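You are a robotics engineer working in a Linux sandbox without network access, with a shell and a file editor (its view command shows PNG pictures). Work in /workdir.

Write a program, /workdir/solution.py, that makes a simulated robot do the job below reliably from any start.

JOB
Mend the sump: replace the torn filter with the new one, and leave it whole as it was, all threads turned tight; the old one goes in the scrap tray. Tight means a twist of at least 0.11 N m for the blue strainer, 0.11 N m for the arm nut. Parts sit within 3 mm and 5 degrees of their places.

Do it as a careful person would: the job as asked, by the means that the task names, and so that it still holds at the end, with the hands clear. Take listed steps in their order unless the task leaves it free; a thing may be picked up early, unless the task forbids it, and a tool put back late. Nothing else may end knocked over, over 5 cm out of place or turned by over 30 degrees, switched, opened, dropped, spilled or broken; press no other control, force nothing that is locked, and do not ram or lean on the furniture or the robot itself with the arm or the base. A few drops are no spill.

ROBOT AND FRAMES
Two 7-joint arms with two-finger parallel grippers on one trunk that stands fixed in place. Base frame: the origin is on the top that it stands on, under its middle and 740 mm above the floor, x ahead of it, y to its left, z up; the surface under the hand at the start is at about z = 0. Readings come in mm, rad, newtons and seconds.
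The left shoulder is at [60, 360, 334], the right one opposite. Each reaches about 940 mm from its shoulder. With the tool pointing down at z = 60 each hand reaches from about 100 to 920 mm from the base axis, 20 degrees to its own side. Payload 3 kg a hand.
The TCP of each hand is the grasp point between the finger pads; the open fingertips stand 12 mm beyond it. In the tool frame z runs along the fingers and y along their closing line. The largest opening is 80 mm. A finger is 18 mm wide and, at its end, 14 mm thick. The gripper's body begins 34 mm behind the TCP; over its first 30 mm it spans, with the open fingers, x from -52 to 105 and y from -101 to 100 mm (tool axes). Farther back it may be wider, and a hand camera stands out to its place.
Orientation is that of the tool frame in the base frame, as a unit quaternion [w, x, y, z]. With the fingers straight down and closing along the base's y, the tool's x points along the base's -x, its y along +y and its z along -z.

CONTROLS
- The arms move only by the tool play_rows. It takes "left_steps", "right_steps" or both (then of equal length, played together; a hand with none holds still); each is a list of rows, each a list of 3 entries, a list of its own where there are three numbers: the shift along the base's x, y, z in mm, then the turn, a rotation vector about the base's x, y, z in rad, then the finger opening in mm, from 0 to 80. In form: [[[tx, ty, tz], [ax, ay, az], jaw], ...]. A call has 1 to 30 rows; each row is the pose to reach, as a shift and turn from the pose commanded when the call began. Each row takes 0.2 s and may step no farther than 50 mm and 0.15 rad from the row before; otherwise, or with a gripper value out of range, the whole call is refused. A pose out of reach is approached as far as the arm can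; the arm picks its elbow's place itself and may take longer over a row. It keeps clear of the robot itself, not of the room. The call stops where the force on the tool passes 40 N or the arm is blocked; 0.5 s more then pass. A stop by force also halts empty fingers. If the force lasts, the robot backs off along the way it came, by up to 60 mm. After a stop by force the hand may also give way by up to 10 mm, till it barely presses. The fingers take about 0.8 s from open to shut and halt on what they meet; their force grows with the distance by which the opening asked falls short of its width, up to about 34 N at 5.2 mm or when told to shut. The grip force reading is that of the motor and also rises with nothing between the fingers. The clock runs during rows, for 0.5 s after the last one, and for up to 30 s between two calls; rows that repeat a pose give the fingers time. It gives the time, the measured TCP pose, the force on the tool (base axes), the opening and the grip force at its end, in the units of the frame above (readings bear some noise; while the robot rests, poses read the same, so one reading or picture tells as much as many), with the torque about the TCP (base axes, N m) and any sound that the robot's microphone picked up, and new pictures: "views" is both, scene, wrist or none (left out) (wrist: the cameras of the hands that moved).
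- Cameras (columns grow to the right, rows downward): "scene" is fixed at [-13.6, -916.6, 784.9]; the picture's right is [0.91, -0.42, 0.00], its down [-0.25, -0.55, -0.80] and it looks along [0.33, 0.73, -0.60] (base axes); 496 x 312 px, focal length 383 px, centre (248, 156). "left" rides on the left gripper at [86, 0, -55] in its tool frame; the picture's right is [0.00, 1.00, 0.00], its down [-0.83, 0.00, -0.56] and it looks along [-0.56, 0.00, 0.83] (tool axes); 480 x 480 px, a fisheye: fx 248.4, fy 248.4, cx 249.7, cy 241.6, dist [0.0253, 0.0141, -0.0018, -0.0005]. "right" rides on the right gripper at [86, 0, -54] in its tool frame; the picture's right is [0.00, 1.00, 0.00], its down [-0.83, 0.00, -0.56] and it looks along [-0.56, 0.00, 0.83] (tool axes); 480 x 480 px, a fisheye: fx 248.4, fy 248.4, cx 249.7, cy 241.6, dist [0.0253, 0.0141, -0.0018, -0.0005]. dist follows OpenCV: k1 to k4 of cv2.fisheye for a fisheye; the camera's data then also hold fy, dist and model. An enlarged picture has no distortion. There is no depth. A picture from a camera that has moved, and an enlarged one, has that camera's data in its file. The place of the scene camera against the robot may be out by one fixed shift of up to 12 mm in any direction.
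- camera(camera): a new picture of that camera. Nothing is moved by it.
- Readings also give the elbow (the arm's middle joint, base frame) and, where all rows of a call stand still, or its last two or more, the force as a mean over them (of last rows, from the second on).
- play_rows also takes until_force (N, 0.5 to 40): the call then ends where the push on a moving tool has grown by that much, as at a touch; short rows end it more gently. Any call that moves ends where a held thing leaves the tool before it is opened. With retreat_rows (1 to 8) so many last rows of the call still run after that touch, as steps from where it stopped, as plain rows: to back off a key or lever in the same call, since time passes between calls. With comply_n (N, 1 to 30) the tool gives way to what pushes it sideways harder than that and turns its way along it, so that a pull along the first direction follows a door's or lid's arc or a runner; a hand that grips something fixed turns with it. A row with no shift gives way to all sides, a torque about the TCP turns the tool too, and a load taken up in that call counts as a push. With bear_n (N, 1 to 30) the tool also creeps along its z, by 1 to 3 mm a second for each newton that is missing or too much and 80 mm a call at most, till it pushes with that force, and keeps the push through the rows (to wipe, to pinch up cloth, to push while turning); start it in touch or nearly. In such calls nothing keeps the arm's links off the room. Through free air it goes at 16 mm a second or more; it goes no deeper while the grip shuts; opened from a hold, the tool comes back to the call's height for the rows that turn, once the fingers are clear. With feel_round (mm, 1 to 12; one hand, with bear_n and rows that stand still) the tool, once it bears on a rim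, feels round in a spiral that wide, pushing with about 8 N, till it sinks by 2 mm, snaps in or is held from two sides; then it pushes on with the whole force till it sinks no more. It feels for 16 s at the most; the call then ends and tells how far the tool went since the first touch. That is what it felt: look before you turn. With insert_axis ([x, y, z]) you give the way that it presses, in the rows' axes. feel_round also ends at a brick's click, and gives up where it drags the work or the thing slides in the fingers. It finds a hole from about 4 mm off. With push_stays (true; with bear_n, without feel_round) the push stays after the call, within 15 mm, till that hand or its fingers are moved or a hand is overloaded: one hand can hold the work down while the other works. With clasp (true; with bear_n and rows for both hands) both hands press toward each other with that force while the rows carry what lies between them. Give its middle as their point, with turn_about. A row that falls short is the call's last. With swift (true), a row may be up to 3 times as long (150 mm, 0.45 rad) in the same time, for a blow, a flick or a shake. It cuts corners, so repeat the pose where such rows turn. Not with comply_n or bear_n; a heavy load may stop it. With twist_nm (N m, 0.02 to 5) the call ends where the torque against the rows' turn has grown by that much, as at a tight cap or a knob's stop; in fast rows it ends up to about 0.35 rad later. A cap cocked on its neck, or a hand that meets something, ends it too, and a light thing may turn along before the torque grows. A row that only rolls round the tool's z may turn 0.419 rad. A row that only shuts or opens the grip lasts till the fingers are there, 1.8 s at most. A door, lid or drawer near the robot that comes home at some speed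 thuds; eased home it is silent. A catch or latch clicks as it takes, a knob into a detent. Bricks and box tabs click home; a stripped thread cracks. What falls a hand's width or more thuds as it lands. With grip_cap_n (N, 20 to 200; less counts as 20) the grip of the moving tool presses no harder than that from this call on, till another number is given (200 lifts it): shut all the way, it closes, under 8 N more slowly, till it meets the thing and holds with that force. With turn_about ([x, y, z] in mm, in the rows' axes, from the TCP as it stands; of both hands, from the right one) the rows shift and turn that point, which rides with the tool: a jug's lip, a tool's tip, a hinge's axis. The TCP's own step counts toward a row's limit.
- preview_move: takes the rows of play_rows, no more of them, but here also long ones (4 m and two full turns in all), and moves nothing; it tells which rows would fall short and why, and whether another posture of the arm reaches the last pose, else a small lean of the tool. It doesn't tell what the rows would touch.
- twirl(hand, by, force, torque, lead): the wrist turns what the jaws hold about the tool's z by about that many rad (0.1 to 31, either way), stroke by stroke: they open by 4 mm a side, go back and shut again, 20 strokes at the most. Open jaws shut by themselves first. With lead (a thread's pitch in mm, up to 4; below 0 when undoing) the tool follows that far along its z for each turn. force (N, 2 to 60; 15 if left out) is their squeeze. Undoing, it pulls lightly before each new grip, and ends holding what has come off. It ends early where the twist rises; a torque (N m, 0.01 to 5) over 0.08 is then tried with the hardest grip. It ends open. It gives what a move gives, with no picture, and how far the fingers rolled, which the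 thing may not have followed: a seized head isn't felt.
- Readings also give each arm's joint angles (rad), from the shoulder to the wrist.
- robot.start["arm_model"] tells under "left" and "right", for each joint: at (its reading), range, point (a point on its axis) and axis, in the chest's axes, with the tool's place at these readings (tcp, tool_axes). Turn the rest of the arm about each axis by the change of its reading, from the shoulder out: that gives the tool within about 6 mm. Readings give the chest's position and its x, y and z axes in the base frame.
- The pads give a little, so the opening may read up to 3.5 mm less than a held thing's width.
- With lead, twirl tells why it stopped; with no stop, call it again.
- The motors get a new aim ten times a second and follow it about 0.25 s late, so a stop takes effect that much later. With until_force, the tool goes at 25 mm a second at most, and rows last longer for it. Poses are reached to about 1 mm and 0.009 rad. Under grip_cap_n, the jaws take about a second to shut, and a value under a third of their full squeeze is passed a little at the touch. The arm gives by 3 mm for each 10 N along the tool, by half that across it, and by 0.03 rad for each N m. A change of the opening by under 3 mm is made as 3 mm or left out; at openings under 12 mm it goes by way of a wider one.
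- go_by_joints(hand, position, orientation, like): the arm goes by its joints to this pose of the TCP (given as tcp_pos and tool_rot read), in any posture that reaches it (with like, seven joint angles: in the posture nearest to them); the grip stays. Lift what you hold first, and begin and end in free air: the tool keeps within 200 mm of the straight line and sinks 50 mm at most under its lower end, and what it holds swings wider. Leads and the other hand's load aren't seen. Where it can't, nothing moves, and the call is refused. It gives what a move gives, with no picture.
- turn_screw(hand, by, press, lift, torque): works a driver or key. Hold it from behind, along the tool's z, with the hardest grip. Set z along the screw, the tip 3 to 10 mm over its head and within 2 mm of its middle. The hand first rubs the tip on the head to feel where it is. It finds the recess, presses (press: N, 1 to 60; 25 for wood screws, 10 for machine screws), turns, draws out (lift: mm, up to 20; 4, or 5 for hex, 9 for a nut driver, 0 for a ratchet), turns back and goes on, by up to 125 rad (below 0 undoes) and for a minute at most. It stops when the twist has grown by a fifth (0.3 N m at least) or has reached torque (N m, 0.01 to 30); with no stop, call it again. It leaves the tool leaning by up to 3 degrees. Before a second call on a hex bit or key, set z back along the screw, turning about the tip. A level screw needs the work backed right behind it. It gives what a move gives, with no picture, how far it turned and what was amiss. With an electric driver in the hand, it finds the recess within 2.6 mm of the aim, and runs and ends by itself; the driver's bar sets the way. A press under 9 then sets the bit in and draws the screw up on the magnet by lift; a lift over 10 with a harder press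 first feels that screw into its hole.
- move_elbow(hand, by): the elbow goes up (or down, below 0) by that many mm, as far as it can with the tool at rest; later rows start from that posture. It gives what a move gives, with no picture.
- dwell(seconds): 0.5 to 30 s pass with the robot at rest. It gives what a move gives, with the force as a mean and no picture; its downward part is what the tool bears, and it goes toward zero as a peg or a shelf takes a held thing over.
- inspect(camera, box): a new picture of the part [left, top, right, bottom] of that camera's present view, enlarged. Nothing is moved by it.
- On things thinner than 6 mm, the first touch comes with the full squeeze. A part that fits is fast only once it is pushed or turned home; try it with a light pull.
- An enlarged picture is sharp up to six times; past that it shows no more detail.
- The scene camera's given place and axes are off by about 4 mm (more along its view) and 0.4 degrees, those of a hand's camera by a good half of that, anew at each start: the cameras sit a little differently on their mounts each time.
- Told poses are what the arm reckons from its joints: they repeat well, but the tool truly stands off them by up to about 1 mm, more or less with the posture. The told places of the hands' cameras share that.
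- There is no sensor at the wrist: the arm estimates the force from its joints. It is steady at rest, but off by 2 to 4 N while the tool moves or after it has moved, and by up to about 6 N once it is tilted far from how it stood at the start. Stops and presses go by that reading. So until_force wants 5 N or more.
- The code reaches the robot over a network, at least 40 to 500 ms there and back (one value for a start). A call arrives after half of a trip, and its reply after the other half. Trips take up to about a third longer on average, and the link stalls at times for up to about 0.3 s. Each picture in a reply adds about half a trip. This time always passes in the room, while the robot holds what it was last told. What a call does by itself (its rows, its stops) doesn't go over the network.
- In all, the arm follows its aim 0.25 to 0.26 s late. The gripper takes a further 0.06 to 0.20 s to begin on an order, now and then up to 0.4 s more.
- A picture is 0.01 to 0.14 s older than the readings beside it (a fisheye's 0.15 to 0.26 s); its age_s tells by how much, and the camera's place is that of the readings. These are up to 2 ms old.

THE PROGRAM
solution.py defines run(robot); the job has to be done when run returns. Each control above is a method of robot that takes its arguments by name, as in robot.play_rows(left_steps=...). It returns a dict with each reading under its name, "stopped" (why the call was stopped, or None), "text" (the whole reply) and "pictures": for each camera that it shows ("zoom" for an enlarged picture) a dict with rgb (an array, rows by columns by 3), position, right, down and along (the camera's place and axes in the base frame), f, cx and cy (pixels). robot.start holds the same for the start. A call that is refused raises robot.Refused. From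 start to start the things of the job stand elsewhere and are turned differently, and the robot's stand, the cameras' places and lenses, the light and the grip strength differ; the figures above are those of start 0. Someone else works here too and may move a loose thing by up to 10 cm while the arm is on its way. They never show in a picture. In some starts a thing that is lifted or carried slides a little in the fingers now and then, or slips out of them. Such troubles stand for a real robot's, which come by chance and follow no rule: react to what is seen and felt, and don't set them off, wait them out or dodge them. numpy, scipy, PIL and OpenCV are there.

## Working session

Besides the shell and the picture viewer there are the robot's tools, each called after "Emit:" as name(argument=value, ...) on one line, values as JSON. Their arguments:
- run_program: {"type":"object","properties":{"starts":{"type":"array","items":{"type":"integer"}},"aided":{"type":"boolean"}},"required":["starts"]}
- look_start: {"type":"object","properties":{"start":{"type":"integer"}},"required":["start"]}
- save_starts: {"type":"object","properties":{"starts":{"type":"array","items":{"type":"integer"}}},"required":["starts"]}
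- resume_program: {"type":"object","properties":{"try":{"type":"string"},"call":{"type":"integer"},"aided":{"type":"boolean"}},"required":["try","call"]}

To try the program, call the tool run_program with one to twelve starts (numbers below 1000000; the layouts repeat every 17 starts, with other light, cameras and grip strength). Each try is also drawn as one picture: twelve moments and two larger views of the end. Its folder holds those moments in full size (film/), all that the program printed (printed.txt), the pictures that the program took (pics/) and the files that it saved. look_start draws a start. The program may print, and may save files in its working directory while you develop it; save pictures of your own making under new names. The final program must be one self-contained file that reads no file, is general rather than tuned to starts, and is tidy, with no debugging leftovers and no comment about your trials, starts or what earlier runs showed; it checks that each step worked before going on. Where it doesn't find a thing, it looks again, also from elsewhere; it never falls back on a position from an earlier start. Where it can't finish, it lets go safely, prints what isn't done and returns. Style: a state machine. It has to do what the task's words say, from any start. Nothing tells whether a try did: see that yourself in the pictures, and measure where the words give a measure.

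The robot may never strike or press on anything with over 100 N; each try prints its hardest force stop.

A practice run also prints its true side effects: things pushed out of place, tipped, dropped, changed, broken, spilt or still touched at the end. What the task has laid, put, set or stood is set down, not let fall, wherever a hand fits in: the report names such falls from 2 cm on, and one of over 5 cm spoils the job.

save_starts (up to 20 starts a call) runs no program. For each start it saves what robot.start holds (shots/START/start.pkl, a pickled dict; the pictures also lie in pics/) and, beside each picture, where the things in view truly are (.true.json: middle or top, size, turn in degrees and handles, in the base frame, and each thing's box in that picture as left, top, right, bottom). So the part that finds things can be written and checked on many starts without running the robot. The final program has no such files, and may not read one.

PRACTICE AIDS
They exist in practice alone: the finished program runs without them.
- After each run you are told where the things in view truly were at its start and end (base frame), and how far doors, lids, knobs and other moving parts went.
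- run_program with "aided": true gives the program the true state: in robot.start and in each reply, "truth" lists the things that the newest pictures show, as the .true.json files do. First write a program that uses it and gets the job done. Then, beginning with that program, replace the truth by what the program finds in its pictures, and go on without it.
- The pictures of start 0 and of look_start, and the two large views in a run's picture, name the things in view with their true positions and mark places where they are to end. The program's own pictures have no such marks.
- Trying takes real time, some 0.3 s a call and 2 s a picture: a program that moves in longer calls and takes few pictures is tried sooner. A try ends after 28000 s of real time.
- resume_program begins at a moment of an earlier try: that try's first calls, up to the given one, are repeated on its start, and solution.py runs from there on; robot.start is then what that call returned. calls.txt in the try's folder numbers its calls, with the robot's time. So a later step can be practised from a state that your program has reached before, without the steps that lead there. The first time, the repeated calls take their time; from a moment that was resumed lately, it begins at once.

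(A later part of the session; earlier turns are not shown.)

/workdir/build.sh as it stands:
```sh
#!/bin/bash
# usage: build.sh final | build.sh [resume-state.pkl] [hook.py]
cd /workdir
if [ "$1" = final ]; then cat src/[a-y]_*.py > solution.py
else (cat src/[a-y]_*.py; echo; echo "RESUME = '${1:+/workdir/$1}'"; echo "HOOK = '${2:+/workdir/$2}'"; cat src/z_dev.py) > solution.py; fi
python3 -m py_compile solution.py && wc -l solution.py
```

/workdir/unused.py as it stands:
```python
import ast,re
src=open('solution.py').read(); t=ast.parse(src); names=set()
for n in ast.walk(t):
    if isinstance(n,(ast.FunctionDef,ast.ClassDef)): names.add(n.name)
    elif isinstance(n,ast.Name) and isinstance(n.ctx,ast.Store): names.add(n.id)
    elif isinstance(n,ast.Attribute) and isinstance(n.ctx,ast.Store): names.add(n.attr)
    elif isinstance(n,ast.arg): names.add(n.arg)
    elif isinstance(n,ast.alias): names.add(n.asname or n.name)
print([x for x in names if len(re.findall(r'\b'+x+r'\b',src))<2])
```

```bash
cd /workdir && cat src/e_bench.py
```

```text
# ---------------------------------------------------------------------------------------------
# The bench: what stands where, where there is room, and how to get there
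# ---------------------------------------------------------------------------------------------

CELL = 2.5
GRID = np.stack(np.meshgrid(np.arange(-150, 900, CELL), np.arange(-950, 950, CELL), indexing="ij"), -1)
UNKNOWN_HEIGHT = 285.0      # taken for all that is neither bare table nor a thing of the job
SLOPES = (4.0, 1.6)         # at which that may rise instead, like the leaflet; a hand feels its way there
LOOSE_HEIGHT = 58.0         # a loose thing may have been moved to anywhere
CLEARANCE = 15.0
CEILING = 520.0
POLE_RADIUS, COLUMN_RADIUS = 55.0, 88.0     # of the robot's middle post and of each arm's foot
MIDDLE = np.array([400.0, 0.0, 0.0])


def cells(points):
    index = np.round((points[..., :2] - GRID[0, 0]) / CELL).astype(int)
    return tuple(np.clip(index[..., k], 0, GRID.shape[k] - 1) for k in (0, 1))


def widened(image, margin):
    size = 2 * round(margin / CELL) + 1
    return cv2.dilate(image.astype(np.float32), cv2.getStructuringElement(cv2.MORPH_ELLIPSE, (size, size)))


def disc(centre, radius):
    return np.linalg.norm(GRID - centre[:2], axis=-1) < radius


def relief(placed):
    """How high these (shape, pose) pairs stand on each cell."""
    heights = np.zeros(GRID.shape[:2], np.float32)
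    solids = [apply(where, solid.corners) for shape, where in placed for solid in shape.solids]
    for corners in sorted(solids, key=lambda corners: corners[:, 2].max()):
        outline = cv2.convexHull(np.c_[cells(corners)[::-1]].astype(np.int32))
        cv2.fillConvexPoly(heights, outline, corners[:, 2].max())
    return heights


@dataclass
class Stance:
    """An arm's way of holding a thing at some place, and how awkward it is."""
    arm: Arm
    grip: Grip
    tool: np.ndarray = None
    cost: float = math.inf
    unsure: bool = False        # whether there is room for the hand; it must feel its way down


@dataclass
class Nudge:
    """A stroke of the shut fingertips."""
    start: np.ndarray
    shift: np.ndarray
    depth: float = 0.0          # how far below the start they may feel for something to bear on


class Bench:
    def __init__(self, things, arms):
        self.things = things
        self.bare = np.zeros(GRID.shape[:2], bool)
        columns = [(0, POLE_RADIUS)] + [(arm.shoulder[:2], COLUMN_RADIUS) for arm in arms]
        self.off_robot = np.min([np.linalg.norm(GRID - axis, axis=-1) - radius for axis, radius in columns], 0)
        self.wall = 0.0         # the x at which the table ends
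        self.barred = []        # (arm, tool pose) that the robot has found out of its reach

    def placed(self, *without):
        """(shape, pose) of all other things whose place is known."""
        return [(thing.shape, thing.pose) for thing in self.things.values()
                if thing.pose is not None and thing not in without]

    def in_sump(self):
        return [thing for thing in self.things.values() if thing.seated or thing.name == "sump"]

    def loose(self):
        return [thing for thing in self.things.values()
                if thing.pose is not None and thing not in self.in_sump()]

    def note_table(self, view):
        """Mark the table that this view shows to be bare."""
        green = cv2.erode(view.colours["green"] * view.usable, np.ones((3, 3)))
        pixels = view.project(np.dstack([GRID, np.zeros(GRID.shape[:2])]))
        self.bare |= (view.read(green, pixels) > 0.99) & disc(view.eye, 2.2 * view.eye[2])
        self.wall = GRID[self.bare.sum(1) > 20, 0, 0].max(initial=0.0)

    def is_table(self, point, radius):
        return self.off_robot[cells(point)] > 15 and self.bare[disc(point, radius)].any()

    def heights(self, *without, margin=4, slope=None):
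        """How high things stand on each cell, with a margin round them."""
        known = widened(relief(self.placed()), 20) > 0
        self.bare |= known
        unknown = cv2.morphologyEx((~self.bare).astype(np.float32), cv2.MORPH_OPEN, np.ones((9, 9)))
        tall = widened(unknown, 15) * ~known * UNKNOWN_HEIGHT
        if slope:
            tall = np.minimum(tall, slope * CELL * ndimage.distance_transform_edt(unknown))
        return np.maximum(tall, widened(relief(self.placed(*without)), margin))

    def lies_free(self, thing):
        """Whether the thing's place is known, and clear of the other things."""
        if thing.pose is None:
            return False
        inward = thing.middle - thing.cloud
        inward /= 1 + np.linalg.norm(inward, axis=1, keepdims=True)
        core = apply(thing.pose, thing.cloud + 5 * inward)
        return (core[:, 2] - relief(self.placed(thing))[cells(core)]).min() > -2

    def leeway(self, points):
        """How much nearer these points may come to the robot's columns and to the wall."""
        return min(self.off_robot[cells(points)].min(), self.wall - 5 - points[:, 0].max())

    def headroom(self, points, heights, least_leeway=0.0):
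        """How far the nearest of these points is above what stands under it."""
        if self.leeway(points) < least_leeway:
            return -math.inf
        return (points[:, 2] - heights[cells(points)]).min()

    def is_barred(self, arm, tool):
        return any(arm is who and gap(tool, there) < 40 and angle_between(tool, there) < 17
                   for who, there in self.barred)

    def stance(self, arm, thing, grip, where, heights, in_sump=False):
        """The arm's easiest tool pose that holds the thing at where with this grip."""
        tool, yaws = where @ inverse(grip.pose), [0]
        if in_sump and not grip.for_sump:
            return Stance(arm, grip)
        if in_sump and thing.seat_yaws:
            yaws = thing.seat_yaws[:1]
        elif thing.spins(where):
            yaws = arm.easy_yaw(where[:3, 3]) - yaw_of(tool) + np.arange(-120, 121, 15)
        tools = [about(where[:3, 3], flat(0, 0, 0, yaw)) @ tool for yaw in yaws]
        costs = [max(arm.strain(tool), arm.strain(lifted(tool, 100))) for tool in tools]
        hand = hand_points(grip.opening)
        for k in np.argsort(costs):
            if (costs[k] < 1.1 and self.headroom(arm.occupied(tools[k], hand), heights) > 1
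                    and not self.is_barred(arm, tools[k])):
                return Stance(arm, grip, tools[k], costs[k])
        return Stance(arm, grip)

    def spot(self, thing, rest, stances, near, kept_free=()):
        """A free place on the table for the thing to rest so, at which all these arms can hold it."""
        heights = widened(self.heights(thing), 12)
        taken = (heights > 0) | (self.off_robot < 40)
        for centre in kept_free:
            taken |= disc(centre, 45)
        room = ndimage.distance_transform_edt(~taken) * CELL
        points = GRID[::8, ::8][room[::8, ::8] > 25]
        points = points[[all(180 < s.arm.bearing(point)[1] < 800 for s in stances) for point in points]]
        cramped = np.maximum(160 - self.off_robot[cells(points)], 0)
        distant = np.linalg.norm(points - near[:2], axis=1)
        options = []
        for yaw in (0,) if thing.spins(rest) else range(0, 360, 15):
            footprint = apply(flat(0, 0, 0, yaw) @ rest, thing.cloud)[:, :2]
            margins = room[cells(points[:, None] + footprint)].min(1)
            costs = distant / 2500 + cramped / 300 + np.maximum(48 - margins, 0) / 100
            options += [(cost, *point, yaw) for cost, point, margin in zip(costs, points, margins)
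                        if margin > 12]
        best, best_cost = None, 1.3
        for cost, x, y, yaw in sorted(options):
            if cost >= best_cost - 0.1:
                break
            where = flat(x, y, 0, yaw) @ rest
            cost += sum(self.stance(s.arm, thing, s.grip, where, heights).cost for s in stances)
            if cost < best_cost:
                best, best_cost = where, cost
        if best is None:
            raise Trouble(f"there is no room for the {thing.name}")
        return best

    def nudges(self, thing, heights):
        """Nudges that push the thing upright, or drag it to where there is room; the best first."""
        body = apply(thing.pose, thing.cloud)
        if 14 < lean_of(thing.pose) < 140 and (thing.perched or not thing.round):
            way = -thing.pose[:3, 2] * [1, 1, 0] / np.linalg.norm(thing.pose[:2, 2])
            crest = np.r_[body[body[:, 2] > body[:, 2].max() - 4, :2].mean(0), body[:, 2].max() - 17]
            yield Nudge(crest - 34 * way, 60 * way + [0, 0, 28])
        taken = (heights > body[:, 2].min() + 8) | (self.off_robot < 0)
        room = CELL * (ndimage.distance_transform_edt(~taken) - ndimage.distance_transform_edt(taken))
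        shifts = np.array([apply(flat(0, 0, 0, yaw), (length, 0, 0))
                           for length in (30, 60, 100) for yaw in range(0, 360, 10)])
        rooms = np.minimum([room[cells(body + share * shifts[:, None])] for share in (0.25, 0.5, 1)], 80)
        shift = shifts[np.argmax(rooms[-1].mean(1) + 3 * rooms.min((0, 2)))]
        end = 0.8 * thing.cloud[:, 1].max() * (not thing.round) * np.sign(thing.pose[:3, 1] @ shift)
        for share, y in product((1, 0.4), (end, 0, -end)):
            start = apply(thing.pose, thing.middle + [0, y, 0])
            start[2] = relief([(thing.shape, thing.pose)])[cells(start)] - 4
            yield Nudge(start, share * shift, min(start[2] - body[:, 2].min() - 2, 20))

    def nudge_stance(self, arms, nudge, heights):
        """The easiest stance in which to begin the nudge."""
        best, hand = Stance(arms[0], None, cost=1.1), hand_points(0)
        for arm, yaw, tilt in product(arms, range(0, 360, 15), (0, -25, -45, 20)):
            tool = tool_pose(nudge.start, yaw, tilt) @ pose((0, 0, -13))
            tools = [pose(share * nudge.shift) @ tool for share in np.linspace(0, 1, 4)]
            cost = max(map(arm.strain, tools))
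            if cost < best.cost and not self.is_barred(arm, tool) and all(
                    self.headroom(arm.occupied(there, hand), heights) > -1 for there in tools):
                best = Stance(arm, None, tool, cost, unsure=True)
        return best

    def routes(self, arm, target):
        """Ways over all things to target, or to as little above it as is clear; the best first."""
        heights, body = np.maximum(self.heights(margin=14), LOOSE_HEIGHT), arm.body()
        least_leeway = min(self.leeway(arm.occupied(arm.aim, body)) - 3, 0)

        def clear_height(tool):
            return tool[2, 3] + CLEARANCE - self.headroom(arm.occupied(tool, body), heights, least_leeway)

        def inward(tool):
            way = (MIDDLE - tool[:3, 3]) * [1, 1, 0]
            return pose(way * min(1, 130 / (np.linalg.norm(way) + 1e-6))) @ tool

        def raised(tool, level):
            return lifted(tool, max(level - tool[2, 3], 0))

        def legs(stops, step, round_base):
            """Rows through the stops, with a halt at each, so that no corner is cut."""
            return [tool for a, b in zip(stops, stops[1:]) if not np.allclose(a, b, atol=1e-3)
                    for tool in arm.path(a, b, step, round_base) + [b]]

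        start, routes = arm.aim, []
        end = raised(target, min(clear_height(target), CEILING))
        for stops in ([start, end], [start, inward(end), end], [start, inward(start), end],
                      [start, inward(start), inward(end), end]):
            for round_base in (False, True):
                needs = [(clear_height(tool), tool[2, 3]) for tool in legs(stops, 14, round_base)]
                level = max([clear for clear, z in needs if clear > z + 1], default=0.0)
                if level < CEILING:
                    way = legs([start, *(raised(stop, level) for stop in stops), end], 42, round_base)
                    routes.append((len(way) + 60 * max(map(arm.strain, way + [end])), way or [end]))
        return [way for _, way in sorted(routes, key=lambda route: route[0])]
```

```bash
cd /workdir && cat src/f_scout.py
```

```text
# ---------------------------------------------------------------------------------------------
# Getting about and finding things
# ---------------------------------------------------------------------------------------------

def quality_needed(distance):
    """How well a fit must do to be taken for a thing, this far from where the thing is expected."""
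    return 0.9 if distance < 6 else 1.28 if distance < 130 else 1.42


def perches(views, thing, others, near, tries=360, count=30):
    """Poses round near, however askew, in which the thing lies on the others and looks as the views do."""
    fields, heights = [edge_field(view, others) for view in views], relief(others)
    steps = np.arange(-132, 133, 6.0)
    places = np.stack(np.meshgrid(near[0] + steps, near[1] + steps), -1).reshape(-1, 2)
    random, found = np.random.default_rng(), []
    for k in range(tries):
        askew = flat(0, 0, 0, random.uniform(0, 360)) @ pose(turn=random.normal(0, 0.3, 3))
        turned = thing.resting(askew @ thing.rests[k % len(thing.rests)])
        body = apply(turned, random.permutation(thing.cloud)[:100])
        levels = (heights[cells(places[:, None] + body[:, :2])] - body[:, 2]).max(1)
        shifts = np.concatenate([np.c_[places, np.maximum(levels - sunk, 0)] for sunk in (2, 16)])
        scores = sum(edge_scores(view, field, thing.shape, turned, shifts)
                     for view, field in zip(views, fields))
        found.append((scores.max(), pose(shifts[np.argmax(scores)]) @ turned))
    return [where for _, where in sorted(found, key=lambda entry: -entry[0])[:count]]


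def find_askew(views, thing, others, near, guesses):
    """The pose, any way up, that explains most in the views, and the share of its edges that show."""
    def fit(start):
        where, share, _ = fit_edges(views, thing.shape, start, others, ANY_WAY, reaches=FROM_AFAR[3:])
        share *= not is_belied(views, thing, where)
        count = sum(len(shown_edges(view, thing.shape, where, others)[0]) for view in views)
        return (share - 0.4) * math.sqrt(count), where, share

    fits = sorted(map(fit, guesses + perches(views, thing, others, near)), key=lambda entry: -entry[0])[:4]
    fits += [fit(where @ flip) for _, where, _ in fits for flip in thing.flips()]
    _, where, share = max(fits, key=lambda entry: entry[0])
    return where @ thing.flips()[1] if thing.reversible and lean_of(where) > 90 else where, share


class Scout:
    def __init__(self, robot):
        self.robot = robot
        self.things = make_things()
        self.sump, self.tray = self.things["sump"], self.things["scrap tray"]
        self.arms = [Arm(robot, "right", -115), Arm(robot, "left", 30)]
        self.bench = Bench(self.things, self.arms)

    # -- getting about

    def go(self, arm, target, then=None):
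        """Take the tool to target or to just above it, from where it must be able to go on to then."""
        for way in self.bench.routes(arm, target)[:4]:
            if arm.in_reach(way + ([] if then is None else arm.path(way[-1], then))):
                arm.follow(way)
                return
        self.bench.barred.append((arm, target if then is None else then))
        raise NoWay(f"there is no clear way for the {arm.side} hand")

    def straighten(self, arm):
        """Bring the hand aloft in front of its shoulder, with the elbow up."""
        if not arm.resting:
            self.go(arm, arm.aloft(0))
        if arm.is_twisted():
            self.bench.barred = [entry for entry in self.bench.barred if entry[0] is not arm]
        if arm.resting or arm.is_twisted():
            arm.resting = False
            arm.swing(0)

    def retire(self, arm):
        if not arm.resting:
            self.straighten(arm)
            arm.swing(arm.rest_bearing)
            arm.resting = True

    def travel(self, arm, target, then=None):
        """Like go, with the other arm out of the way."""
        for other in self.arms:
            if other is not arm:
                self.retire(other)
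        if arm.resting or (arm.is_twisted() and not arm.held and gap(arm.aim, target) > 60):
            self.straighten(arm)
        self.go(arm, target, then)

    def hover(self, stance, height):
        """Bring the hand to about this height over a stance."""
        arm, target = stance.arm, lifted(stance.tool, height)
        self.travel(arm, target, stance.tool)
        if stance.unsure and arm.feel(max(target[2, 3], LOOSE_HEIGHT + 30)):
            self.bench.barred.append((arm, stance.tool))
            raise Trouble(f"the {arm.side} hand met something on its way down")

    def visit(self, arm, tool):
        """Take the empty hand to a viewpoint. Returns whether there is a way to it."""
        if self.bench.is_barred(arm, tool):
            return False
        try:
            self.travel(arm, tool)
        except NoWay:
            return False
        return True

    def viewpoint(self, arm, point, roll, z):
        """A tool pose over the point, or as near to it as is easy for the arm."""
        bearing, distance = arm.bearing(point)
        bearing = arm.mirror * max(arm.mirror * bearing, -67)       # keeps the wrist off the middle post
        point = arm.at_bearing(bearing, np.clip(distance, 350, 660), z)
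        return tool_pose(point, arm.easy_yaw(point) + roll * arm.mirror)

    def lookouts(self, arm):
        """High poses from which the hand's camera overlooks the table."""
        places = ((0, 360, 0), (-50, 430, -90), (-25, 520, -180), (35, 420, 35), (-65, 520, -65))
        return [tool_pose(arm.at_bearing(arm.mirror * bearing, distance, 380), arm.mirror * yaw)
                for bearing, distance, yaw in places]

    def handiest(self, point):
        """The arm that looks at this point most easily; one that is out already goes first."""
        def cost(arm):
            tool = self.viewpoint(arm, point, 0, 230)
            return arm.strain(tool) + np.linalg.norm(tool[:2, 3] - point[:2]) / 100 + 0.5 * arm.resting

        return min(self.arms, key=cost)

    # -- the sump

    def sump_with_parts(self, *without):
        parts = [thing for thing in self.bench.in_sump() if thing not in (self.sump, *without)]
        return joined([(self.sump.shape, np.eye(4))] + [(part.shape, part.in_sump()) for part in parts])

    def note_sump(self, where):
        self.sump.pose = where
        for thing in self.things.values():
            if thing.seated:
                thing.pose = where @ thing.in_sump()

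    def fit_sump(self, views, start, load=(), **options):
        """Fit the sump with the parts that are fast in it; the spray arm is free to turn."""
        spray_arm = self.things["spray arm"]
        fixed = [thing for thing in self.bench.in_sump() if thing is not spray_arm]
        others = self.bench.placed(*fixed) + list(load)
        return fit_edges(views, self.sump_with_parts(spray_arm), start, others, **options)

    def measure_sump(self, arm):
        """Look at the sump from all round, to learn its pose and how this arm's camera sits."""
        views, fits, guess = [], [], self.sump.pose
        for roll in (90, 30, -30, -90):
            self.travel(arm, self.viewpoint(arm, guess[:3, 3], roll, 230))
            views.append(arm.photograph())
        for start in (guess, guess @ flat(0, 0, 0, 180)):
            self.note_sump(start)
            fits.append(self.fit_sump(views, start, mount=arm.mount, reaches=FROM_AFAR))
        where, share, mount = max(fits, key=lambda fit: fit[1])
        if share < 0.68:
            self.sump.pose = None
            raise Trouble("the sump doesn't look as it should")
        arm.sump, arm.mount = where, mount
        self.note_sump(where)
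        for view in views:
            view.remount(mount)
            self.study(view, arm)

    # -- loose things

    def in_tray(self, where, thing):
        if self.tray.pose is None:
            return False
        x, y, _ = apply(inverse(self.tray.pose) @ where, thing.middle)
        return abs(x) < 60 and abs(y) < 50

    def locate(self, view, thing, near, span, load=(), any_way_up=False):
        """Search the table within span of near for the thing. Returns whether it was found."""
        before = thing.last if thing.pose is None else thing.pose
        search = Search([view], thing, self.bench.placed(thing) + list(load), self.tray.shape)
        rests = thing.rests if any_way_up or thing.fell else [thing.rest_near(before)]
        fits = [fit for rest in rests for fit in search.on_table(near, span, rest)]
        if thing.pose is not None:
            fits += [search.judge(thing.pose), search.judge(thing.pose, reaches=FROM_AFAR)]
        found = []
        for quality, where in fits:
            distance = math.inf if before is None else gap(where, before)
            if thing.fell:
                distance = max(distance, 10)
            elif before is not None and abs(lean_of(where) - lean_of(before)) > 20:
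                quality, distance = quality - 0.15, max(distance, 10)
            if quality > quality_needed(distance) and self.bench.is_table(where[:3, 3], thing.radius + 15):
                turned = 0 if before is None else angle_between(thing.motion(before, where), np.eye(4))
                found.append((quality - turned / 3600, where))
        if found:
            where = max(found, key=lambda fit: fit[0])[1]
            level = TRAY_FLOOR * (thing is not self.tray and self.in_tray(where, thing))
            thing.pose, thing.perched = lifted(where, level - thing.shape.bottom(where)), False
        return bool(found)

    def confirm(self, view, thing):
        """Whether the view shows the thing where it is thought to be. A perched one's pose is bettered."""
        where, share, _ = fit_edges([view], thing.shape, thing.pose, self.bench.placed(thing), NEARLY_THERE,
                                    reaches=(6, 5, 4, 3, 2.5))
        if share < 0.5 or gap(where, thing.pose) > 5 or is_belied([view], thing, where):
            return False
        if thing.perched:
            thing.pose = where
        return True

    def study(self, view, arm):
        """Note what the view shows of bare table, of missing things and of things that were moved."""
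        self.bench.note_table(view)
        if self.sump.pose is None:
            whole = Thing("whole sump", self.sump_with_parts(), "any")
            if self.locate(view, whole, view.eye, 600):
                self.note_sump(whole.pose)
        for thing in list(self.things.values())[::-1]:
            if thing is self.sump or thing is arm.held or thing.seated:
                continue
            if thing.pose is not None:
                if is_gone(view, thing, view.hidden_by(self.bench.placed(thing) + arm.load())):
                    self.locate(view, thing, thing.pose[:3, 3], 130, arm.load())
            elif thing.last is None or not self.locate(view, thing, thing.last[:3, 3], 250, arm.load()):
                self.locate(view, thing, view.eye, 600, arm.load())

    def look(self, arm):
        view = arm.photograph()
        self.study(view, arm)
        return view

    def is_located(self, thing):
        return self.bench.lies_free(thing) if thing.fell else thing.pose is not None

    def examine(self, thing, near, least_share=0.68):
        """Look round near from up to three sides. Returns whether it is then known how the thing lies."""
        arm, views = self.handiest(near[:3, 3]), []
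        for roll in (0, 90, -90):
            if not self.is_located(thing) and self.visit(arm, self.viewpoint(arm, near[:3, 3], roll, 250)):
                views.append(self.look(arm))
        if self.is_located(thing) or not (thing.fell and views):
            return self.is_located(thing)
        seat = self.sump.pose @ lifted(thing.seat, thing.thread)
        guesses = [seat] if thing.pose is None else [seat, thing.pose]
        where, share = find_askew(views, thing, self.bench.placed(thing), near[:3, 3], guesses)
        if share < least_share or not self.bench.is_table(where[:3, 3], thing.radius + 15):
            thing.pose = None
            return False
        turned = angle_between(thing.motion(seat, where), np.eye(4))
        x, y, z = apply(where, thing.middle) - apply(seat, thing.middle)
        thing.seated = math.hypot(x, y) < 3 and -thing.thread - 5 < z < 5 and turned < 6
        thing.pose, thing.perched = where, not thing.seated
        thing.undone = np.clip(thing.thread + z, 0, thing.thread)
        self.note_sump(self.sump.pose)
        return True

    def find(self, thing):
        """Look for the thing where it was last, then from high over the table, then on other things."""
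        if thing.last is not None and self.examine(thing, thing.last):
            return
        for arm in self.arms:
            for lookout in self.lookouts(arm):
                if self.visit(arm, lookout):
                    self.look(arm)
                if thing.pose is not None and self.examine(thing, thing.pose):
                    return
        hosts = [other.pose for other in self.things.values() if other.pose is not None and other.radius > 70]
        if not (thing.fell and any(self.examine(thing, near, 0.56) for near in [thing.last] + hosts[::-1])):
            raise Trouble(f"the {thing.name} is nowhere to be seen")

    def sight(self, arm, thing):
        """Find a loose thing anew from close by; it may have been moved."""
        view = self.look(arm)
        if thing.perched:
            found = self.confirm(view, thing)
        else:
            found = (self.locate(view, thing, thing.pose[:3, 3], 160, arm.load(), any_way_up=True)
                     and self.is_located(thing))
        if not found:
            thing.lose(thing.pose, fell=thing is not self.tray)
            raise Trouble(f"the {thing.name} isn't where it was")
        thing.fell = False
```

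```bash
cd /workdir && cat src/g_fitter.py
```

```text
# ---------------------------------------------------------------------------------------------
# Taking, screwing and putting
# ---------------------------------------------------------------------------------------------

HAND_OVER = 0.45            # what setting a thing down for a better stance costs
MEETING_POINT = (340, 0, 450)   # where the hands pass a thing in the air
STOP_TWIST = 0.35           # N m; ends a stroke of the wrist
TIGHT = 0.11 + 0.07         # N m; what the job asks for, and a margin for the reading's noise
PROBES = [(radius * math.cos(angle), radius * math.sin(angle))      # offsets tried at a seat's rim
          for radius, count in ((0, 2), (1.6, 6), (3.2, 8))
          for angle in np.linspace(0, math.tau, count, endpoint=False)]


def most_upright(thing, grip):
    """The thing as upright as it can be set on the table from this grip."""
    tilts = np.arange(-55, 36)
    ups = -np.c_[np.sin(np.radians(tilts)), np.zeros(len(tilts)), np.cos(np.radians(tilts))]
    clear = ((hand_points(grip.opening) @ ups.T).min(0)
             > (apply(grip.pose, thing.shape.corners) @ ups.T).min(0) + 1.2)
    uprightness = ups @ grip.pose[:3, 2]
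    if thing.reversible or not thing.round:
        uprightness = abs(uprightness)
    tilt = tilts[np.argmax(uprightness + 10 * clear)]
    return thing.resting(tool_pose((0, 0, 0), 0, tilt) @ grip.pose)


class Fitter(Scout):
    def __init__(self, robot):
        super().__init__(robot)
        self.kept_free = []     # a place for handing things over

    # -- taking

    def doubt(self, thing):
        """Have the thing looked for anew, unless it is known to be in the sump."""
        if thing.fell or not thing.seated:
            thing.lose(thing.pose, fell=True)

    def stances(self, thing, where, grips, in_sump, slope=None):
        """For each arm and each of the grips, the best stance at where."""
        heights = self.bench.heights(thing, *(self.bench.in_sump() if in_sump else ()), slope=slope)
        return [self.bench.stance(arm, thing, grip, where, heights, in_sump)
                for arm in self.arms for grip in grips]

    def plan(self, thing, goal, in_sump):
        """The stance in which to take the thing, and the one for its goal if it must change hands."""
        grips = thing.grips_now()
        gives = None if goal is None else self.stances(thing, goal, grips, in_sump)
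        for slope in (None, *SLOPES):
            takes = self.stances(thing, thing.pose, grips, thing.seated, slope)
            if any(take.tool is not None for take in takes):
                break
        else:
            raise NoGrip(f"no hand can get at the {thing.name}")
        for take in takes:
            take.unsure = slope is not None
            take.cost += 0.3 * (not take.grip.for_sump) + thing.tipped(most_upright(thing, take.grip)) / 50
        gives = gives or takes
        take, give = min(zip(takes, gives), key=lambda pair: pair[0].cost + pair[1].cost)
        best_take, best_give = (min(options, key=lambda s: s.cost) for options in (takes, gives))
        if best_give.tool is None:
            self.bench.barred.clear()
            raise Trouble(f"no hand can get at the place for the {thing.name}")
        if take.cost + give.cost > best_take.cost + best_give.cost + HAND_OVER:
            return best_take, best_give
        return take, None

    def approach(self, thing, goal, in_sump):
        """Bring an open hand over the thing. Returns the plan for it."""
        upright = thing.is_upright()
        for _ in range(4):
            take, give = self.plan(thing, goal, in_sump)
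            arm, planned = take.arm, thing.pose
            arm.jaw = take.grip.opening
            if thing.seated:
                take.tool = arm.sump @ inverse(self.sump.pose) @ take.tool
                self.hover(take, 45)
                return take, give
            for height in (110, 40):
                self.hover(take, height)
                self.sight(arm, thing)
                if thing.is_upright() != upright:
                    raise Trouble(f"the {thing.name} doesn't lie as it seemed to")
                tool = thing.motion(planned, thing.pose) @ take.tool
                if gap(tool, take.tool) > 12 or angle_between(tool, take.tool) > 10:
                    break
            else:
                take.tool = tool
                return take, give
        raise Trouble(f"the {thing.name} doesn't stay where it was seen")

    def grasp(self, thing, take):
        """Come down round the thing and shut the fingers on it."""
        arm, z = take.arm, take.tool[2, 3]
        clear = math.inf if take.unsure else thing.shape.top(thing.pose) + 21
        arm.settle(lifted(take.tool, min(clear, arm.aim[2, 3]) - z))
        if arm.feel(z) and arm.tool[2, 3] > z + 2.5:
            raise Trouble(f"the fingers met something on their way down to the {thing.name}")
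        arm.shut_on(thing, take.grip)
        if take.grip.askew:
            view, turns = arm.photograph(), range(-60, 61, 15)
            starts = [about(arm.tool[:3, 3], flat(0, 0, 0, turn)) @ thing.pose for turn in turns]
            fits = [fit_edges([view], thing.shape, start) for start in starts]
            where = max(fits, key=lambda fit: fit[1])[0]
            arm.grip = replace(arm.grip, pose=inverse(arm.tool) @ where)
        elif not thing.seated:
            where, share = seen_in_hand(arm.photograph(), arm)
            if share < 0.35 or gap(where, arm.carried()) > 8:
                raise Trouble(f"the {thing.name} isn't between the fingers as it should be")

    def lift_out(self, arm):
        """Draw the held thing straight up, clear of what it stood in."""
        thing, z = arm.held, arm.aim[2, 3]
        rise = 12.0
        if thing.seated or thing.perched:
            rise = np.clip(self.sump.shape.top(self.sump.pose) + 8 - thing.pose[2, 3], 12, thing.entry + 40)
        if arm.feel(z + rise, force=20):
            arm.feel(z)
            raise Trouble(f"the {thing.name} doesn't come free")
        thing.lose(thing.pose)

    def fetch(self, thing, goal=None, in_sump=False):
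        """Get the thing into a hand that can take it to goal; returns that arm."""
        for _ in range(3):
            take, give = self.approach(thing, goal, in_sump)
            arm = take.arm
            try:
                self.grasp(thing, take)
            except Trouble:
                arm.held = None
                self.doubt(thing)
                raise
            if thing.seated and thing.pitch:
                self.unscrew(arm)
            self.lift_out(arm)
            if give is None:
                return arm
            self.set_down(arm, self.bench.spot(thing, thing.rests[0], [take, give], arm.aim[:3, 3]))
        raise Trouble(f"the {thing.name} can't be handed over")

    def nudge(self, thing):
        """Shift a thing that can't be gripped with the shut fingertips; it must then be found anew."""
        heights, planned = self.bench.heights(thing, slope=SLOPES[-1]), thing.pose
        for nudge in () if thing.seated else self.bench.nudges(thing, heights):
            stance = self.bench.nudge_stance(self.arms, nudge, heights)
            if stance.tool is not None:
                break
        else:
            self.bench.barred.clear()
            self.doubt(thing)
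            raise Trouble(f"not even a fingertip can shift the {thing.name}")
        arm, tool = stance.arm, stance.tool
        arm.jaw = 80
        self.hover(stance, 60)
        self.sight(arm, thing)
        if gap(thing.pose, planned) < 8:
            arm.open(0)
            touched = arm.feel(tool[2, 3] - nudge.depth, force=6, slow=40)
            start = lifted(arm.aim, -2.5 * touched)     # the arm's give makes that a push of some 8 N
            arm.play([start] * 2 + arm.path(start, pose(nudge.shift) @ start, 5), until_force=20)
            arm.feel(arm.aim[2, 3] + 40, force=12)
            arm.open(80)
            thing.lose(pose(nudge.shift / 2) @ thing.pose, fell=True)

    # -- holding

    def check_grip(self, arm):
        """See how the held thing sits in the fingers; it may have slid. Returns the view."""
        view, thing, before = self.look(arm), arm.held, arm.carried()
        where, share = seen_in_hand(view, arm)
        shift, turned = apply(where, thing.middle) - apply(before, thing.middle), angle_between(where, before)
        if share > 0.4:
            now = where if turned > 3 else pose(shift) @ before
            arm.grip = replace(arm.grip, pose=inverse(arm.tool) @ now)
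            if turned > 7 or np.linalg.norm(shift) > 8:
                raise Trouble(f"the {thing.name} has slid in the fingers")
        return view

    def withdraw(self, arm):
        """Open the fingers and draw them up clear of what they held."""
        if arm.opening > 3:
            arm.open(max(arm.jaw, arm.opening + 14))
        if arm.feel(arm.aim[2, 3] + 32, force=12):
            raise Trouble(f"the {arm.side} hand caught on something")

    # -- threads

    def stroke_yaws(self, arm, thing):
        """The tool's yaws between which it can turn the thing in the sump."""
        if thing.seat_yaws:
            return [yaw_of(arm.sump) + yaw for yaw in thing.seat_yaws]
        easy = arm.easy_yaw(apply(arm.sump, thing.seat[:3, 3]))
        return easy - 90, easy + 90

    def stroke_to(self, arm, thing, end):
        """The turn in degrees from the tool's yaw to the first (0) or last (1) yaw of a stroke."""
        yaws = self.stroke_yaws(arm, thing)
        return yaws[end] - np.mean(yaws) - wrapped(yaw_of(arm.aim) - np.mean(yaws))

    def new_grip(self, arm, thing, end):
        """Let go of a threaded part, turn to one end of the stroke and take it again."""
        grip = thing.grips[0]
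        self.note_sump(self.sump.pose)
        arm.open(grip.width + 12)
        arm.spin(self.stroke_to(arm, thing, end))
        arm.move(tool_pose((arm.sump @ thing.in_sump() @ inverse(grip.pose))[:3, 3], yaw_of(arm.aim)))
        arm.shut_on(thing, grip)

    def on_thread(self, arm):
        """Whether the held part withstands a light pull."""
        start = arm.aim
        if not arm.feel(start[2, 3] + 8, force=9):
            return False
        arm.move(start)
        return True

    def unscrew(self, arm):
        """Turn the held part back stroke by stroke, till it comes free."""
        thing = arm.held
        thing.fitted = False
        for _ in range(8 + 3 * round(thing.thread / thing.pitch)):
            stroke = self.stroke_to(arm, thing, 1)
            arm.spin(stroke)
            thing.undone = min(thing.undone + thing.pitch * stroke / 360, thing.thread)
            if not self.on_thread(arm):
                return
            self.new_grip(arm, thing, 0)
        raise Trouble(f"the {thing.name} doesn't come off its thread")

    def tighten(self, arm, thing, axis):
        """Turn the part on slowly, till the grip slips on it, and let go. Returns the twist that it bore.

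        No torque stop is used here: the wrist swings back after one, and may undo the part again.
        """
        self.new_grip(arm, thing, 1)
        arm.screw(-20, axis, 0, step=2.5)
        holding = arm.twist
        arm.open(thing.grips[0].width + 12)
        return holding - arm.twist

    def proves_tight(self, arm, thing, axis):
        """Whether the part bears the twist that the job asks for, twice running."""
        for _ in range(2):
            twist = self.tighten(arm, thing, axis)
            if twist < TIGHT:
                return False
        print(f"The {thing.name} is tight: it bore {twist:.2f} N m.")
        return True

    def screw_in(self, arm):
        """Turn the held part down its thread stroke by stroke, till it is tight."""
        thing = arm.held
        axis = apply(arm.sump, thing.seat[:3, 3])
        for _ in range(10 + 3 * round(thing.thread / thing.pitch)):
            turned = arm.screw(self.stroke_to(arm, thing, 0), axis, thing.pitch, twist_nm=STOP_TWIST)
            if not thing.seated and not self.on_thread(arm):
                thing.fell = True
                raise Trouble(f"the {thing.name} didn't take its thread")
            thing.seated, thing.undone = True, max(thing.undone + thing.pitch * turned / 360, 0.0)
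            if thing.undone < thing.pitch / 4 and self.proves_tight(arm, thing, axis):
                thing.undone = 0.0
                return
            self.new_grip(arm, thing, 1)
        raise Trouble(f"the {thing.name} doesn't turn tight")

    # -- putting

    def set_down(self, arm, where):
        """Set the held thing on the table or in the tray, and see how it has come to rest."""
        thing, level = arm.held, arm.held.shape.bottom(where)
        tool = self.bench.stance(arm, thing, arm.grip, where, self.bench.heights()).tool
        if tool is None:
            raise Trouble(f"the {arm.side} hand can't get the {thing.name} to its place")
        self.travel(arm, tool, tool)
        self.check_grip(arm)
        z = arm.tool[2, 3] + level - thing.shape.bottom(arm.carried())
        if self.bench.headroom(apply(lifted(tool, z - tool[2, 3]), arm.body()), self.bench.heights()) < -5:
            raise Trouble(f"the place for the {thing.name} is no longer free")
        if not arm.feel(z - 20, slow=30) or arm.tool[2, 3] > z + 10:
            self.bench.bare[disc(where[:3, 3], 40)] = False
            raise Trouble(f"the {thing.name} didn't come to stand")
        self.note_rest(thing, arm.carried(), level)
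        arm.open(arm.opening + 13)
        room = apply(arm.tool, arm.body())[:, 2].min() - level
        arm.feel(arm.aim[2, 3] - np.clip(room, 1, 4), force=5)      # strips off what clings to a pad
        self.withdraw(arm)
        self.travel(arm, lifted(tool, 60))
        self.sight(arm, thing)

    def note_rest(self, thing, where, level):
        """The thing is let go at where; it will settle upright unless it leans far."""
        thing.fell = lean_of(where) > 10
        x, y, _ = apply(where, thing.middle)
        thing.pose = where if thing.fell else flat(x, y, level, yaw_of(where))

    def put_aside(self, arm):
        """Set the held thing on a free spot, as upright as the grip allows."""
        rest = most_upright(arm.held, arm.grip)
        near = arm.aim[:3, 3] if arm.held.tipped(rest) < 14 else MIDDLE
        self.set_down(arm, self.bench.spot(arm.held, rest, [Stance(arm, arm.grip)], near, self.kept_free))

    def pass_over(self, giver, taker):
        """Pass the held thing to the other hand, which takes it from the far side; both end aloft."""
        thing = giver.held
        self.travel(giver, giver.aloft(0, 350))
        self.check_grip(giver)
        giver.move(tool_pose(MEETING_POINT, -90 * giver.mirror, 90))
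        self.straighten(taker)
        facing = tool_pose(MEETING_POINT, -90 * taker.mirror, 90)

        def awkwardness(grip):
            tool = giver.carried() @ inverse(grip.pose)
            return angle_between(tool, facing) + abs(abs(tool[2, 3] - giver.tool[2, 3]) - 110) / 10

        grip = min(thing.grips, key=awkwardness)
        taker.jaw, back = grip.opening, pose((0, 0, -70))
        taker.move(giver.carried() @ inverse(grip.pose) @ back)
        where, share, _ = fit_edges([taker.photograph()], thing.shape, giver.carried(), (), NEARLY_THERE,
                                    reaches=FROM_AFAR)
        tool = (where if share > 0.5 else giver.carried()) @ inverse(grip.pose)
        try:
            if taker.play(taker.path(taker.aim, tool, 5), until_force=7):
                raise Trouble(f"the fingers met something on their way to the {thing.name}")
            taker.shut_on(thing, grip)
        except Trouble:
            taker.open(grip.opening)
            taker.move(tool @ back, 20)
            raise
        giver.open(giver.grip.opening)
        giver.move(giver.aim @ back, 20)
        for arm in (giver, taker):
            arm.move(arm.aloft(0, 350))

    def line_up(self, arm, place):
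        """The tool pose that puts the held part at this place in the sump, by one picture of both."""
        view = self.check_grip(arm)
        sump, share, _ = self.fit_sump([view], arm.sump, arm.load(), freedom=NEARLY_LEVEL, reaches=FROM_NEAR)
        mouth = place[:3, 3] + [0, 0, arm.held.entry]
        error = (apply(sump, mouth) - apply(arm.sump, mouth)) * [1, 1, 0]
        if share < 0.4 or np.linalg.norm(error) > 4:
            error = np.zeros(3)
        return pose(error) @ arm.sump @ place @ inverse(arm.grip.pose)

    def insert(self, arm):
        """Lower the held part into its seat, or on to the start of its thread."""
        thing = arm.held
        yaw = thing.seat_yaws[0] if thing.seat_yaws else 0
        if thing.pitch:
            yaw = self.stroke_yaws(arm, thing)[1] - yaw_of(arm.sump)
        place, entry = lifted(thing.seat @ flat(0, 0, 0, yaw), thing.thread), thing.entry - thing.thread
        tool = arm.sump @ place @ inverse(arm.grip.pose)
        self.travel(arm, tool, tool)
        for x, y in PROBES:
            if x == y == 0:
                tool = self.line_up(arm, place)
            z = tool[2, 3]
            if arm.aim[2, 3] > z + entry + 12:
                arm.move(lifted(tool, arm.aim[2, 3] - z))
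                if arm.feel(z + entry + 5):
                    break
            arm.settle(pose((x, y, entry + 5)) @ tool)
            if arm.feel(z - 7) and abs(arm.tool[2, 3] - z) < 3:
                thing.undone = thing.thread
                return
            if arm.feel(z + entry + 5, force=15):
                break
        raise Trouble(f"the {thing.name} doesn't go into its seat")
```

```bash
cd /workdir && cat src/z_dev.py lg.sh drops2.py off.py why4.py t9.py
```

```text
# ======================= dev layer (not part of the final program) =======================
import pickle, os, traceback, time, sys, builtins
DEV = dict(n=0, clock=0.0, job=None, state=None, truth=None, log=None, visits=None)
def dlog(*a):
    DEV['log'].write(f"[{DEV['n']:3d} {DEV['clock']:6.1f}] " + ' '.join(str(x) for x in a) + '\n'); DEV['log'].flush()
def dpose(T):
    if T is None: return 'None'
    return '(%.1f %.1f %.1f y%.1f l%.1f)' % (*T[:3, 3], yaw_of(T), lean_of(T))
def dtool(T): return '(%.1f %.1f %.1f y%.1f l%.1f)' % (*T[:3, 3], yaw_of(T), 180 - lean_of(T)) if T is not None else 'None'
class Proxy:
    def __init__(s, r): s.r = r; s.start = r.start; s.Refused = r.Refused
    def __getattr__(s, name):
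        f = getattr(s.r, name)
        def call(**kw):
            DEV['n'] += 1
            try: rep = f(**kw)
            except Exception as e:
                dlog(name, 'REFUSED', e); raise
            DEV['clock'] = rep.get('clock', DEV['clock'])
            if 'truth' in rep and rep.get('pictures'): DEV['truth'] = rep['truth']
            h = 'left' if 'left_steps' in kw or kw.get('hand') == 'left' else 'right'
            extra = [x[:230] for x in rep['text'].split('\n') if not x.startswith(('left_', 'right_', 'clock', 'chest', 'stops so', 'head pan')) and 'joints allow' not in x]
            if h + '_tcp_pos' in rep and name != 'camera':
                q = rep[h + '_tool_rot']; T = pose(rep[h + '_tcp_pos'], Rotation.from_quat([*q[1:], q[0]]).as_rotvec())
                opts = {k: v for k, v in kw.items() if not k.endswith('_steps') and k not in ('position', 'orientation', 'like', 'hand')}
                dlog('   ', sys._getframe(2 if name == 'play_rows' else 1).f_code.co_name, h[0], len(kw.get(h + '_steps', [])), opts or '', dtool(T), 'F', rep.get(h + '_mean force', rep[h + '_force']), 'Tz', rep[h + '_wrist_torque'][2], 'o', rep[h + '_opening'], 'J', [round(x, 1) for x in rep[h + '_joint angles']], extra or '')
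            elif name != 'camera' and 'every row is in reach' not in rep['text']: dlog('   ', name, extra)
            return rep
        return call
def dtruth():
    t = DEV['truth']
    return {x['name']: x for x in (t['things'] if isinstance(t, dict) else t or []) if 'centre' in x}
def dtrue(name):
    t = dtruth().get(name)
    return f"TRUE {t['centre']} y{t['yaw']} t{t.get('tilt')} {t.get('foot_top_z')}" if t else ''
_photo = Arm.photograph
def photograph(self):
    v = _photo(self); job = DEV['job']; f = sys._getframe(1); names = []
    while f and len(names) < 3:
        if f.f_code.co_name not in ('g', 'look'): names.append(f.f_code.co_name)
        f = f.f_back
    pickle.dump(dict(picture=v.picture, tool=v.tool, opening=self.opening, white=self.white, mount=self.mount, side=self.side, truth=dtruth(), state=DEV['state'], who=names[0], callers=names,
                     poses={k: t.pose for k, t in job.things.items()}, last={k: t.last for k, t in job.things.items()}, undone={k: t.undone for k, t in job.things.items()},
                     seated=[k for k, t in job.things.items() if t.seated], held=self.held and self.held.name, grip=self.grip and self.grip.pose, sump=self.sump),
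                open(f"v{DEV['n']:03d}.pkl", 'wb'))
    held = self.held and self.held.name
    dlog('  photo', '<'.join(names), *([held, 'believed', dpose(self.carried()), dtrue(held)] if held else []))
    return v
Arm.photograph = photograph
def dshow(x):
    if isinstance(x, Thing): return x.name + ':' + dpose(x.pose)
    if isinstance(x, Arm): return x.side
    if isinstance(x, Stance): return f'<{x.arm.side} {dtool(x.tool)} {x.cost:.2f}>'
    if isinstance(x, np.ndarray): return dpose(x) if x.shape == (4, 4) else str(np.round(x, 1))
    if isinstance(x, (list, tuple)): return '[' + ', '.join(dshow(y) for y in x) + ']'
    if isinstance(x, float): return '%.2f' % x
    return '.' if isinstance(x, (View, Shape)) else str(x)
def traced(cls, name):
    f = getattr(cls, name)
    def g(self, *a, **k):
        t0 = time.process_time(); r = f(self, *a, **k)
        names = [x.name for x in a if isinstance(x, Thing)] if name.startswith(('sight', 'find', 'locate', 'confirm', 'examine')) else []
        dlog(' ', name, dshow(a), '->', dshow(r), '%.1fs' % (time.process_time() - t0), *[dtrue(n) for n in names])
        return r
    setattr(cls, name, g)
for _c, _names in ((Job, 'plan sight locate fit_sump fetch set_down insert seen_in_hand line_up unscrew screw_in tighten confirm examine'), (Bench, 'spot')):
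    for _n in _names.split():
        if hasattr(_c, _n): traced(_c, _n)
_sih = seen_in_hand
def seen_in_hand(view, arm):
    r = _sih(view, arm); dlog('  seen_in_hand', dshow(r)); return r
DYN = 'pose last fell perched seated undone fitted'.split()
def dsave(job, state, thing):
    d = dict(state=state.name, thing=thing and thing.name, n=DEV['n'], things={k: {a: getattr(t, a) for a in DYN} for k, t in job.things.items()}, bare=np.packbits(job.bench.bare),
             job={k: v for k, v in job.__dict__.items() if k in ('kept_free', 'checked')},
             arms=[{k: (v.name if isinstance(v, Thing) else v.__dict__ if isinstance(v, Grip) else v) for k, v in a.__dict__.items() if k not in ('robot', 'play')} for a in job.arms])
    pickle.dump(d, open(f"state{DEV['n']:03d}.pkl", 'wb'))
_work = Job.work
def work(self, state, thing):
    DEV['state'] = state.name + ' ' + (thing.name if thing else ''); dsave(self, state, thing); dlog('STATE', DEV['state'])
    return _work(self, state, thing)
Job.work = work
_init, _next, _run = Job.__init__, Job.next_state, run
def init(job, robot):
    _init(job, robot); DEV['job'] = job
    if RESUME:
        d = pickle.load(open(RESUME, 'rb')); DEV['n'] = d['n']; job.__dict__.update(d['job'])
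        job.bench.bare = np.unpackbits(d['bare'])[:job.bench.bare.size].reshape(job.bench.bare.shape).astype(bool)
        job.bench.wall = GRID[job.bench.bare.sum(1) > 20, 0, 0].max(initial=0.0)
        for k, x in d['things'].items(): job.things[k].__dict__.update(x)
        for a, x in zip(job.arms, d['arms']):
            a.__dict__.update(x); a.held = job.things.get(a.held); a.grip = a.grip and Grip(**a.grip)
        DEV['first'] = State[d['state']], job.things.get(d['thing'])
    if HOOK: exec(open(HOOK).read(), dict(globals(), job=job, robot=robot))
Job.__init__ = init
Job.next_state = lambda job: DEV.pop('first', None) or _next(job)
def run(robot):
    DEV['log'] = open('log.txt', 'w')
    robot = Proxy(robot)
    if RESUME:
        s0 = pickle.load(open('/workdir/shots/0/start.pkl', 'rb')); robot.start = dict(s0, **{k: v for k, v in robot.start.items() if k != 'pictures'})
    said = Counter()
    def say(*a):
        dlog('PRINT', *a); said[a] += 1
        if said[a] <= 2: builtins.print(f"@{DEV['n']} {DEV['state']}:", ' '.join(a)[:110])
    globals()['print'] = say
    try: _run(robot)
    except SystemExit: pass
    except Exception:
        dlog(traceback.format_exc()); print('CRASH', traceback.format_exc().strip().split('\n')[-1][:200])
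#!/bin/bash
# lg.sh run from to [width]
awk -v a=$2 -v b=$3 '{n=substr($0,2,index($0,"]")-2); split(n,p," "); if ($0 ~ /^\[/) cur=p[1]+0; if (cur>=a && cur<=b) print}' /workdir/runs/$1*/log.txt | sed -e "s/the commanded pose now lies on the row's line, as far along as the tool got//; s/the force on the tool changed by as much as was asked/FORCE/; s/stopped in row/row/; s/ (left hand)//; s/ (right hand)//; s/'until_force'/uf/; s/, /,/g; s/   */ /g" | cut -c1-${4:-190}
# practice only: let carried things fall on or beside the sump and the tray
import random, zlib
rng = random.Random(zlib.crc32(robot.start['pictures']['left']['rgb'].tobytes()) + SALT)
plan = dict(d=None, left=MOST)
_lift = job.lift_out
def lift_out(arm):
    _lift(arm); plan['d'] = None
    if plan['left'] and (not ONLY or arm.held.name in ONLY) and not DEV['state'].startswith(('SET_R', 'TURN')) and rng.random() < CHANCE:
        plan['d'] = rng.uniform(8, 130); plan['tray'] = arm.held.name == 'torn filter' and rng.random() < 0.4
        if plan['tray']: plan['d'] = rng.uniform(35, 80)
job.lift_out = lift_out
def wrap(arm):
    real = arm.play
    def play(poses, **options):
        th = arm.held
        if plan['d'] is None or not th or th.pose is not None or options: return real(poses, **options)
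        centre = job.tray.pose if plan['tray'] else job.sump.pose @ th.seat
        f = [gap(p @ arm.grip.pose, centre) - plan['d'] for p in [arm.aim] + poses]
        ks = [k for k in range(len(poses)) if f[k] * f[k + 1] < 0]
        if not ks: return real(poses, **options)
        k = ks[0]; a = ([arm.aim] + poses)[k]; mid = a.copy(); mid[:3, 3] += (poses[k][:3, 3] - a[:3, 3]) * f[k] / (f[k] - f[k + 1])
        plan['d'] = None; plan['left'] -= 1
        real(poses[:k] + [mid, mid]); rows = arm.rows_for([mid] * 2)
        for r in rows: r[2] = min(80.0, arm.grip.width + 25)
        arm.note(robot.play_rows(**{arm.side + '_steps': rows}))
        dlog('INJECTED DROP', th.name, dpose(arm.carried()))
        real([arm.aim] * 2)
    arm.play = play
for a in job.arms: wrap(a)
"""Offline job: load a state file into a Job with a dummy robot."""
import pickle,glob,sys,time
for f in sorted(glob.glob('/workdir/src/[a-y]_*.py')): exec(compile(open(f).read(),f,'exec'))
class Dummy:
    Refused=KeyError
    start=pickle.load(open('/workdir/shots/0/start.pkl','rb'))
def job_from(path):
    job=Job(Dummy()); d=pickle.load(open(path,'rb')); job.__dict__.update(d['job'])
    job.bench.bare=np.unpackbits(d['bare'])[:job.bench.bare.size].reshape(job.bench.bare.shape).astype(bool)
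    job.bench.wall=GRID[job.bench.bare.sum(1)>20,0,0].max(initial=0.0)
    for k,x in d['things'].items(): job.things[k].__dict__.update(x)
    for a,x in zip(job.arms,d['arms']):
        a.__dict__.update(x); a.held=job.things.get(a.held); a.grip=a.grip and Grip(**a.grip)
    return job
def plan_image(job,marks=()):
    h=job.bench.heights(); im=cv2.applyColorMap(np.clip(h*0.85,0,255).astype(np.uint8),cv2.COLORMAP_VIRIDIS)
    im[job.bench.off_robot<0]=(0,0,200)
    for pts in marks:
        r,c=cells(pts); im[r,c]=(255,255,255)
    return cv2.resize(im[::-1,::-1][:, 60:-40],None,fx=1.5,fy=1.5,interpolation=cv2.INTER_NEAREST)
from off import *
j=job_from(sys.argv[1]); th=j.things[sys.argv[2]]; b=j.bench; th.pose=th.last if th.pose is None else th.pose
b.slope,b.corner=1.6,th.pose[:3,3]; h=b.heights(th); print(np.round(th.pose,2))
for n in b.nudges(th,h):
    st=b.nudge_stance(j.arms,n,h); print(np.round(n.start),np.round(n.shift),n.depth,st.tool is not None and (st.arm.side,round(yaw_of(st.tool)),round(180-lean_of(st.tool))))
import sys,pickle,cv2,numpy as np,glob
ims=[]
for a in sys.argv[1:]:
    run,n=a.split(':'); fs=sorted(glob.glob(f'runs/{run}/v*.pkl')); f=[x for x in fs if int(x[-7:-4])<=int(n)][-1]
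    im=pickle.load(open(f,'rb'))['picture']['rgb'][:420,:,::-1].copy(); cv2.putText(im,run[4:]+' '+f[-7:-4],(5,16),0,0.55,(0,255,255),1); ims.append(im)
while len(ims)%3: ims.append(ims[0]*0)
cv2.imwrite('t.png',np.vstack([np.hstack(ims[k:k+3]) for k in range(0,len(ims),3)]))
```

```bash
cd /workdir && rm -rf src_050 && cp -r src src_050 && ./build.sh final && python3 unused.py && awk 'length>110' solution.py | wc -l && cp solution.py final_051.py && df -h /workdir | tail -1
```

```text
2089 solution.py
['__post_init__', 'run']
1
/dev/vda        252G  9.1G   73G  12% /
```

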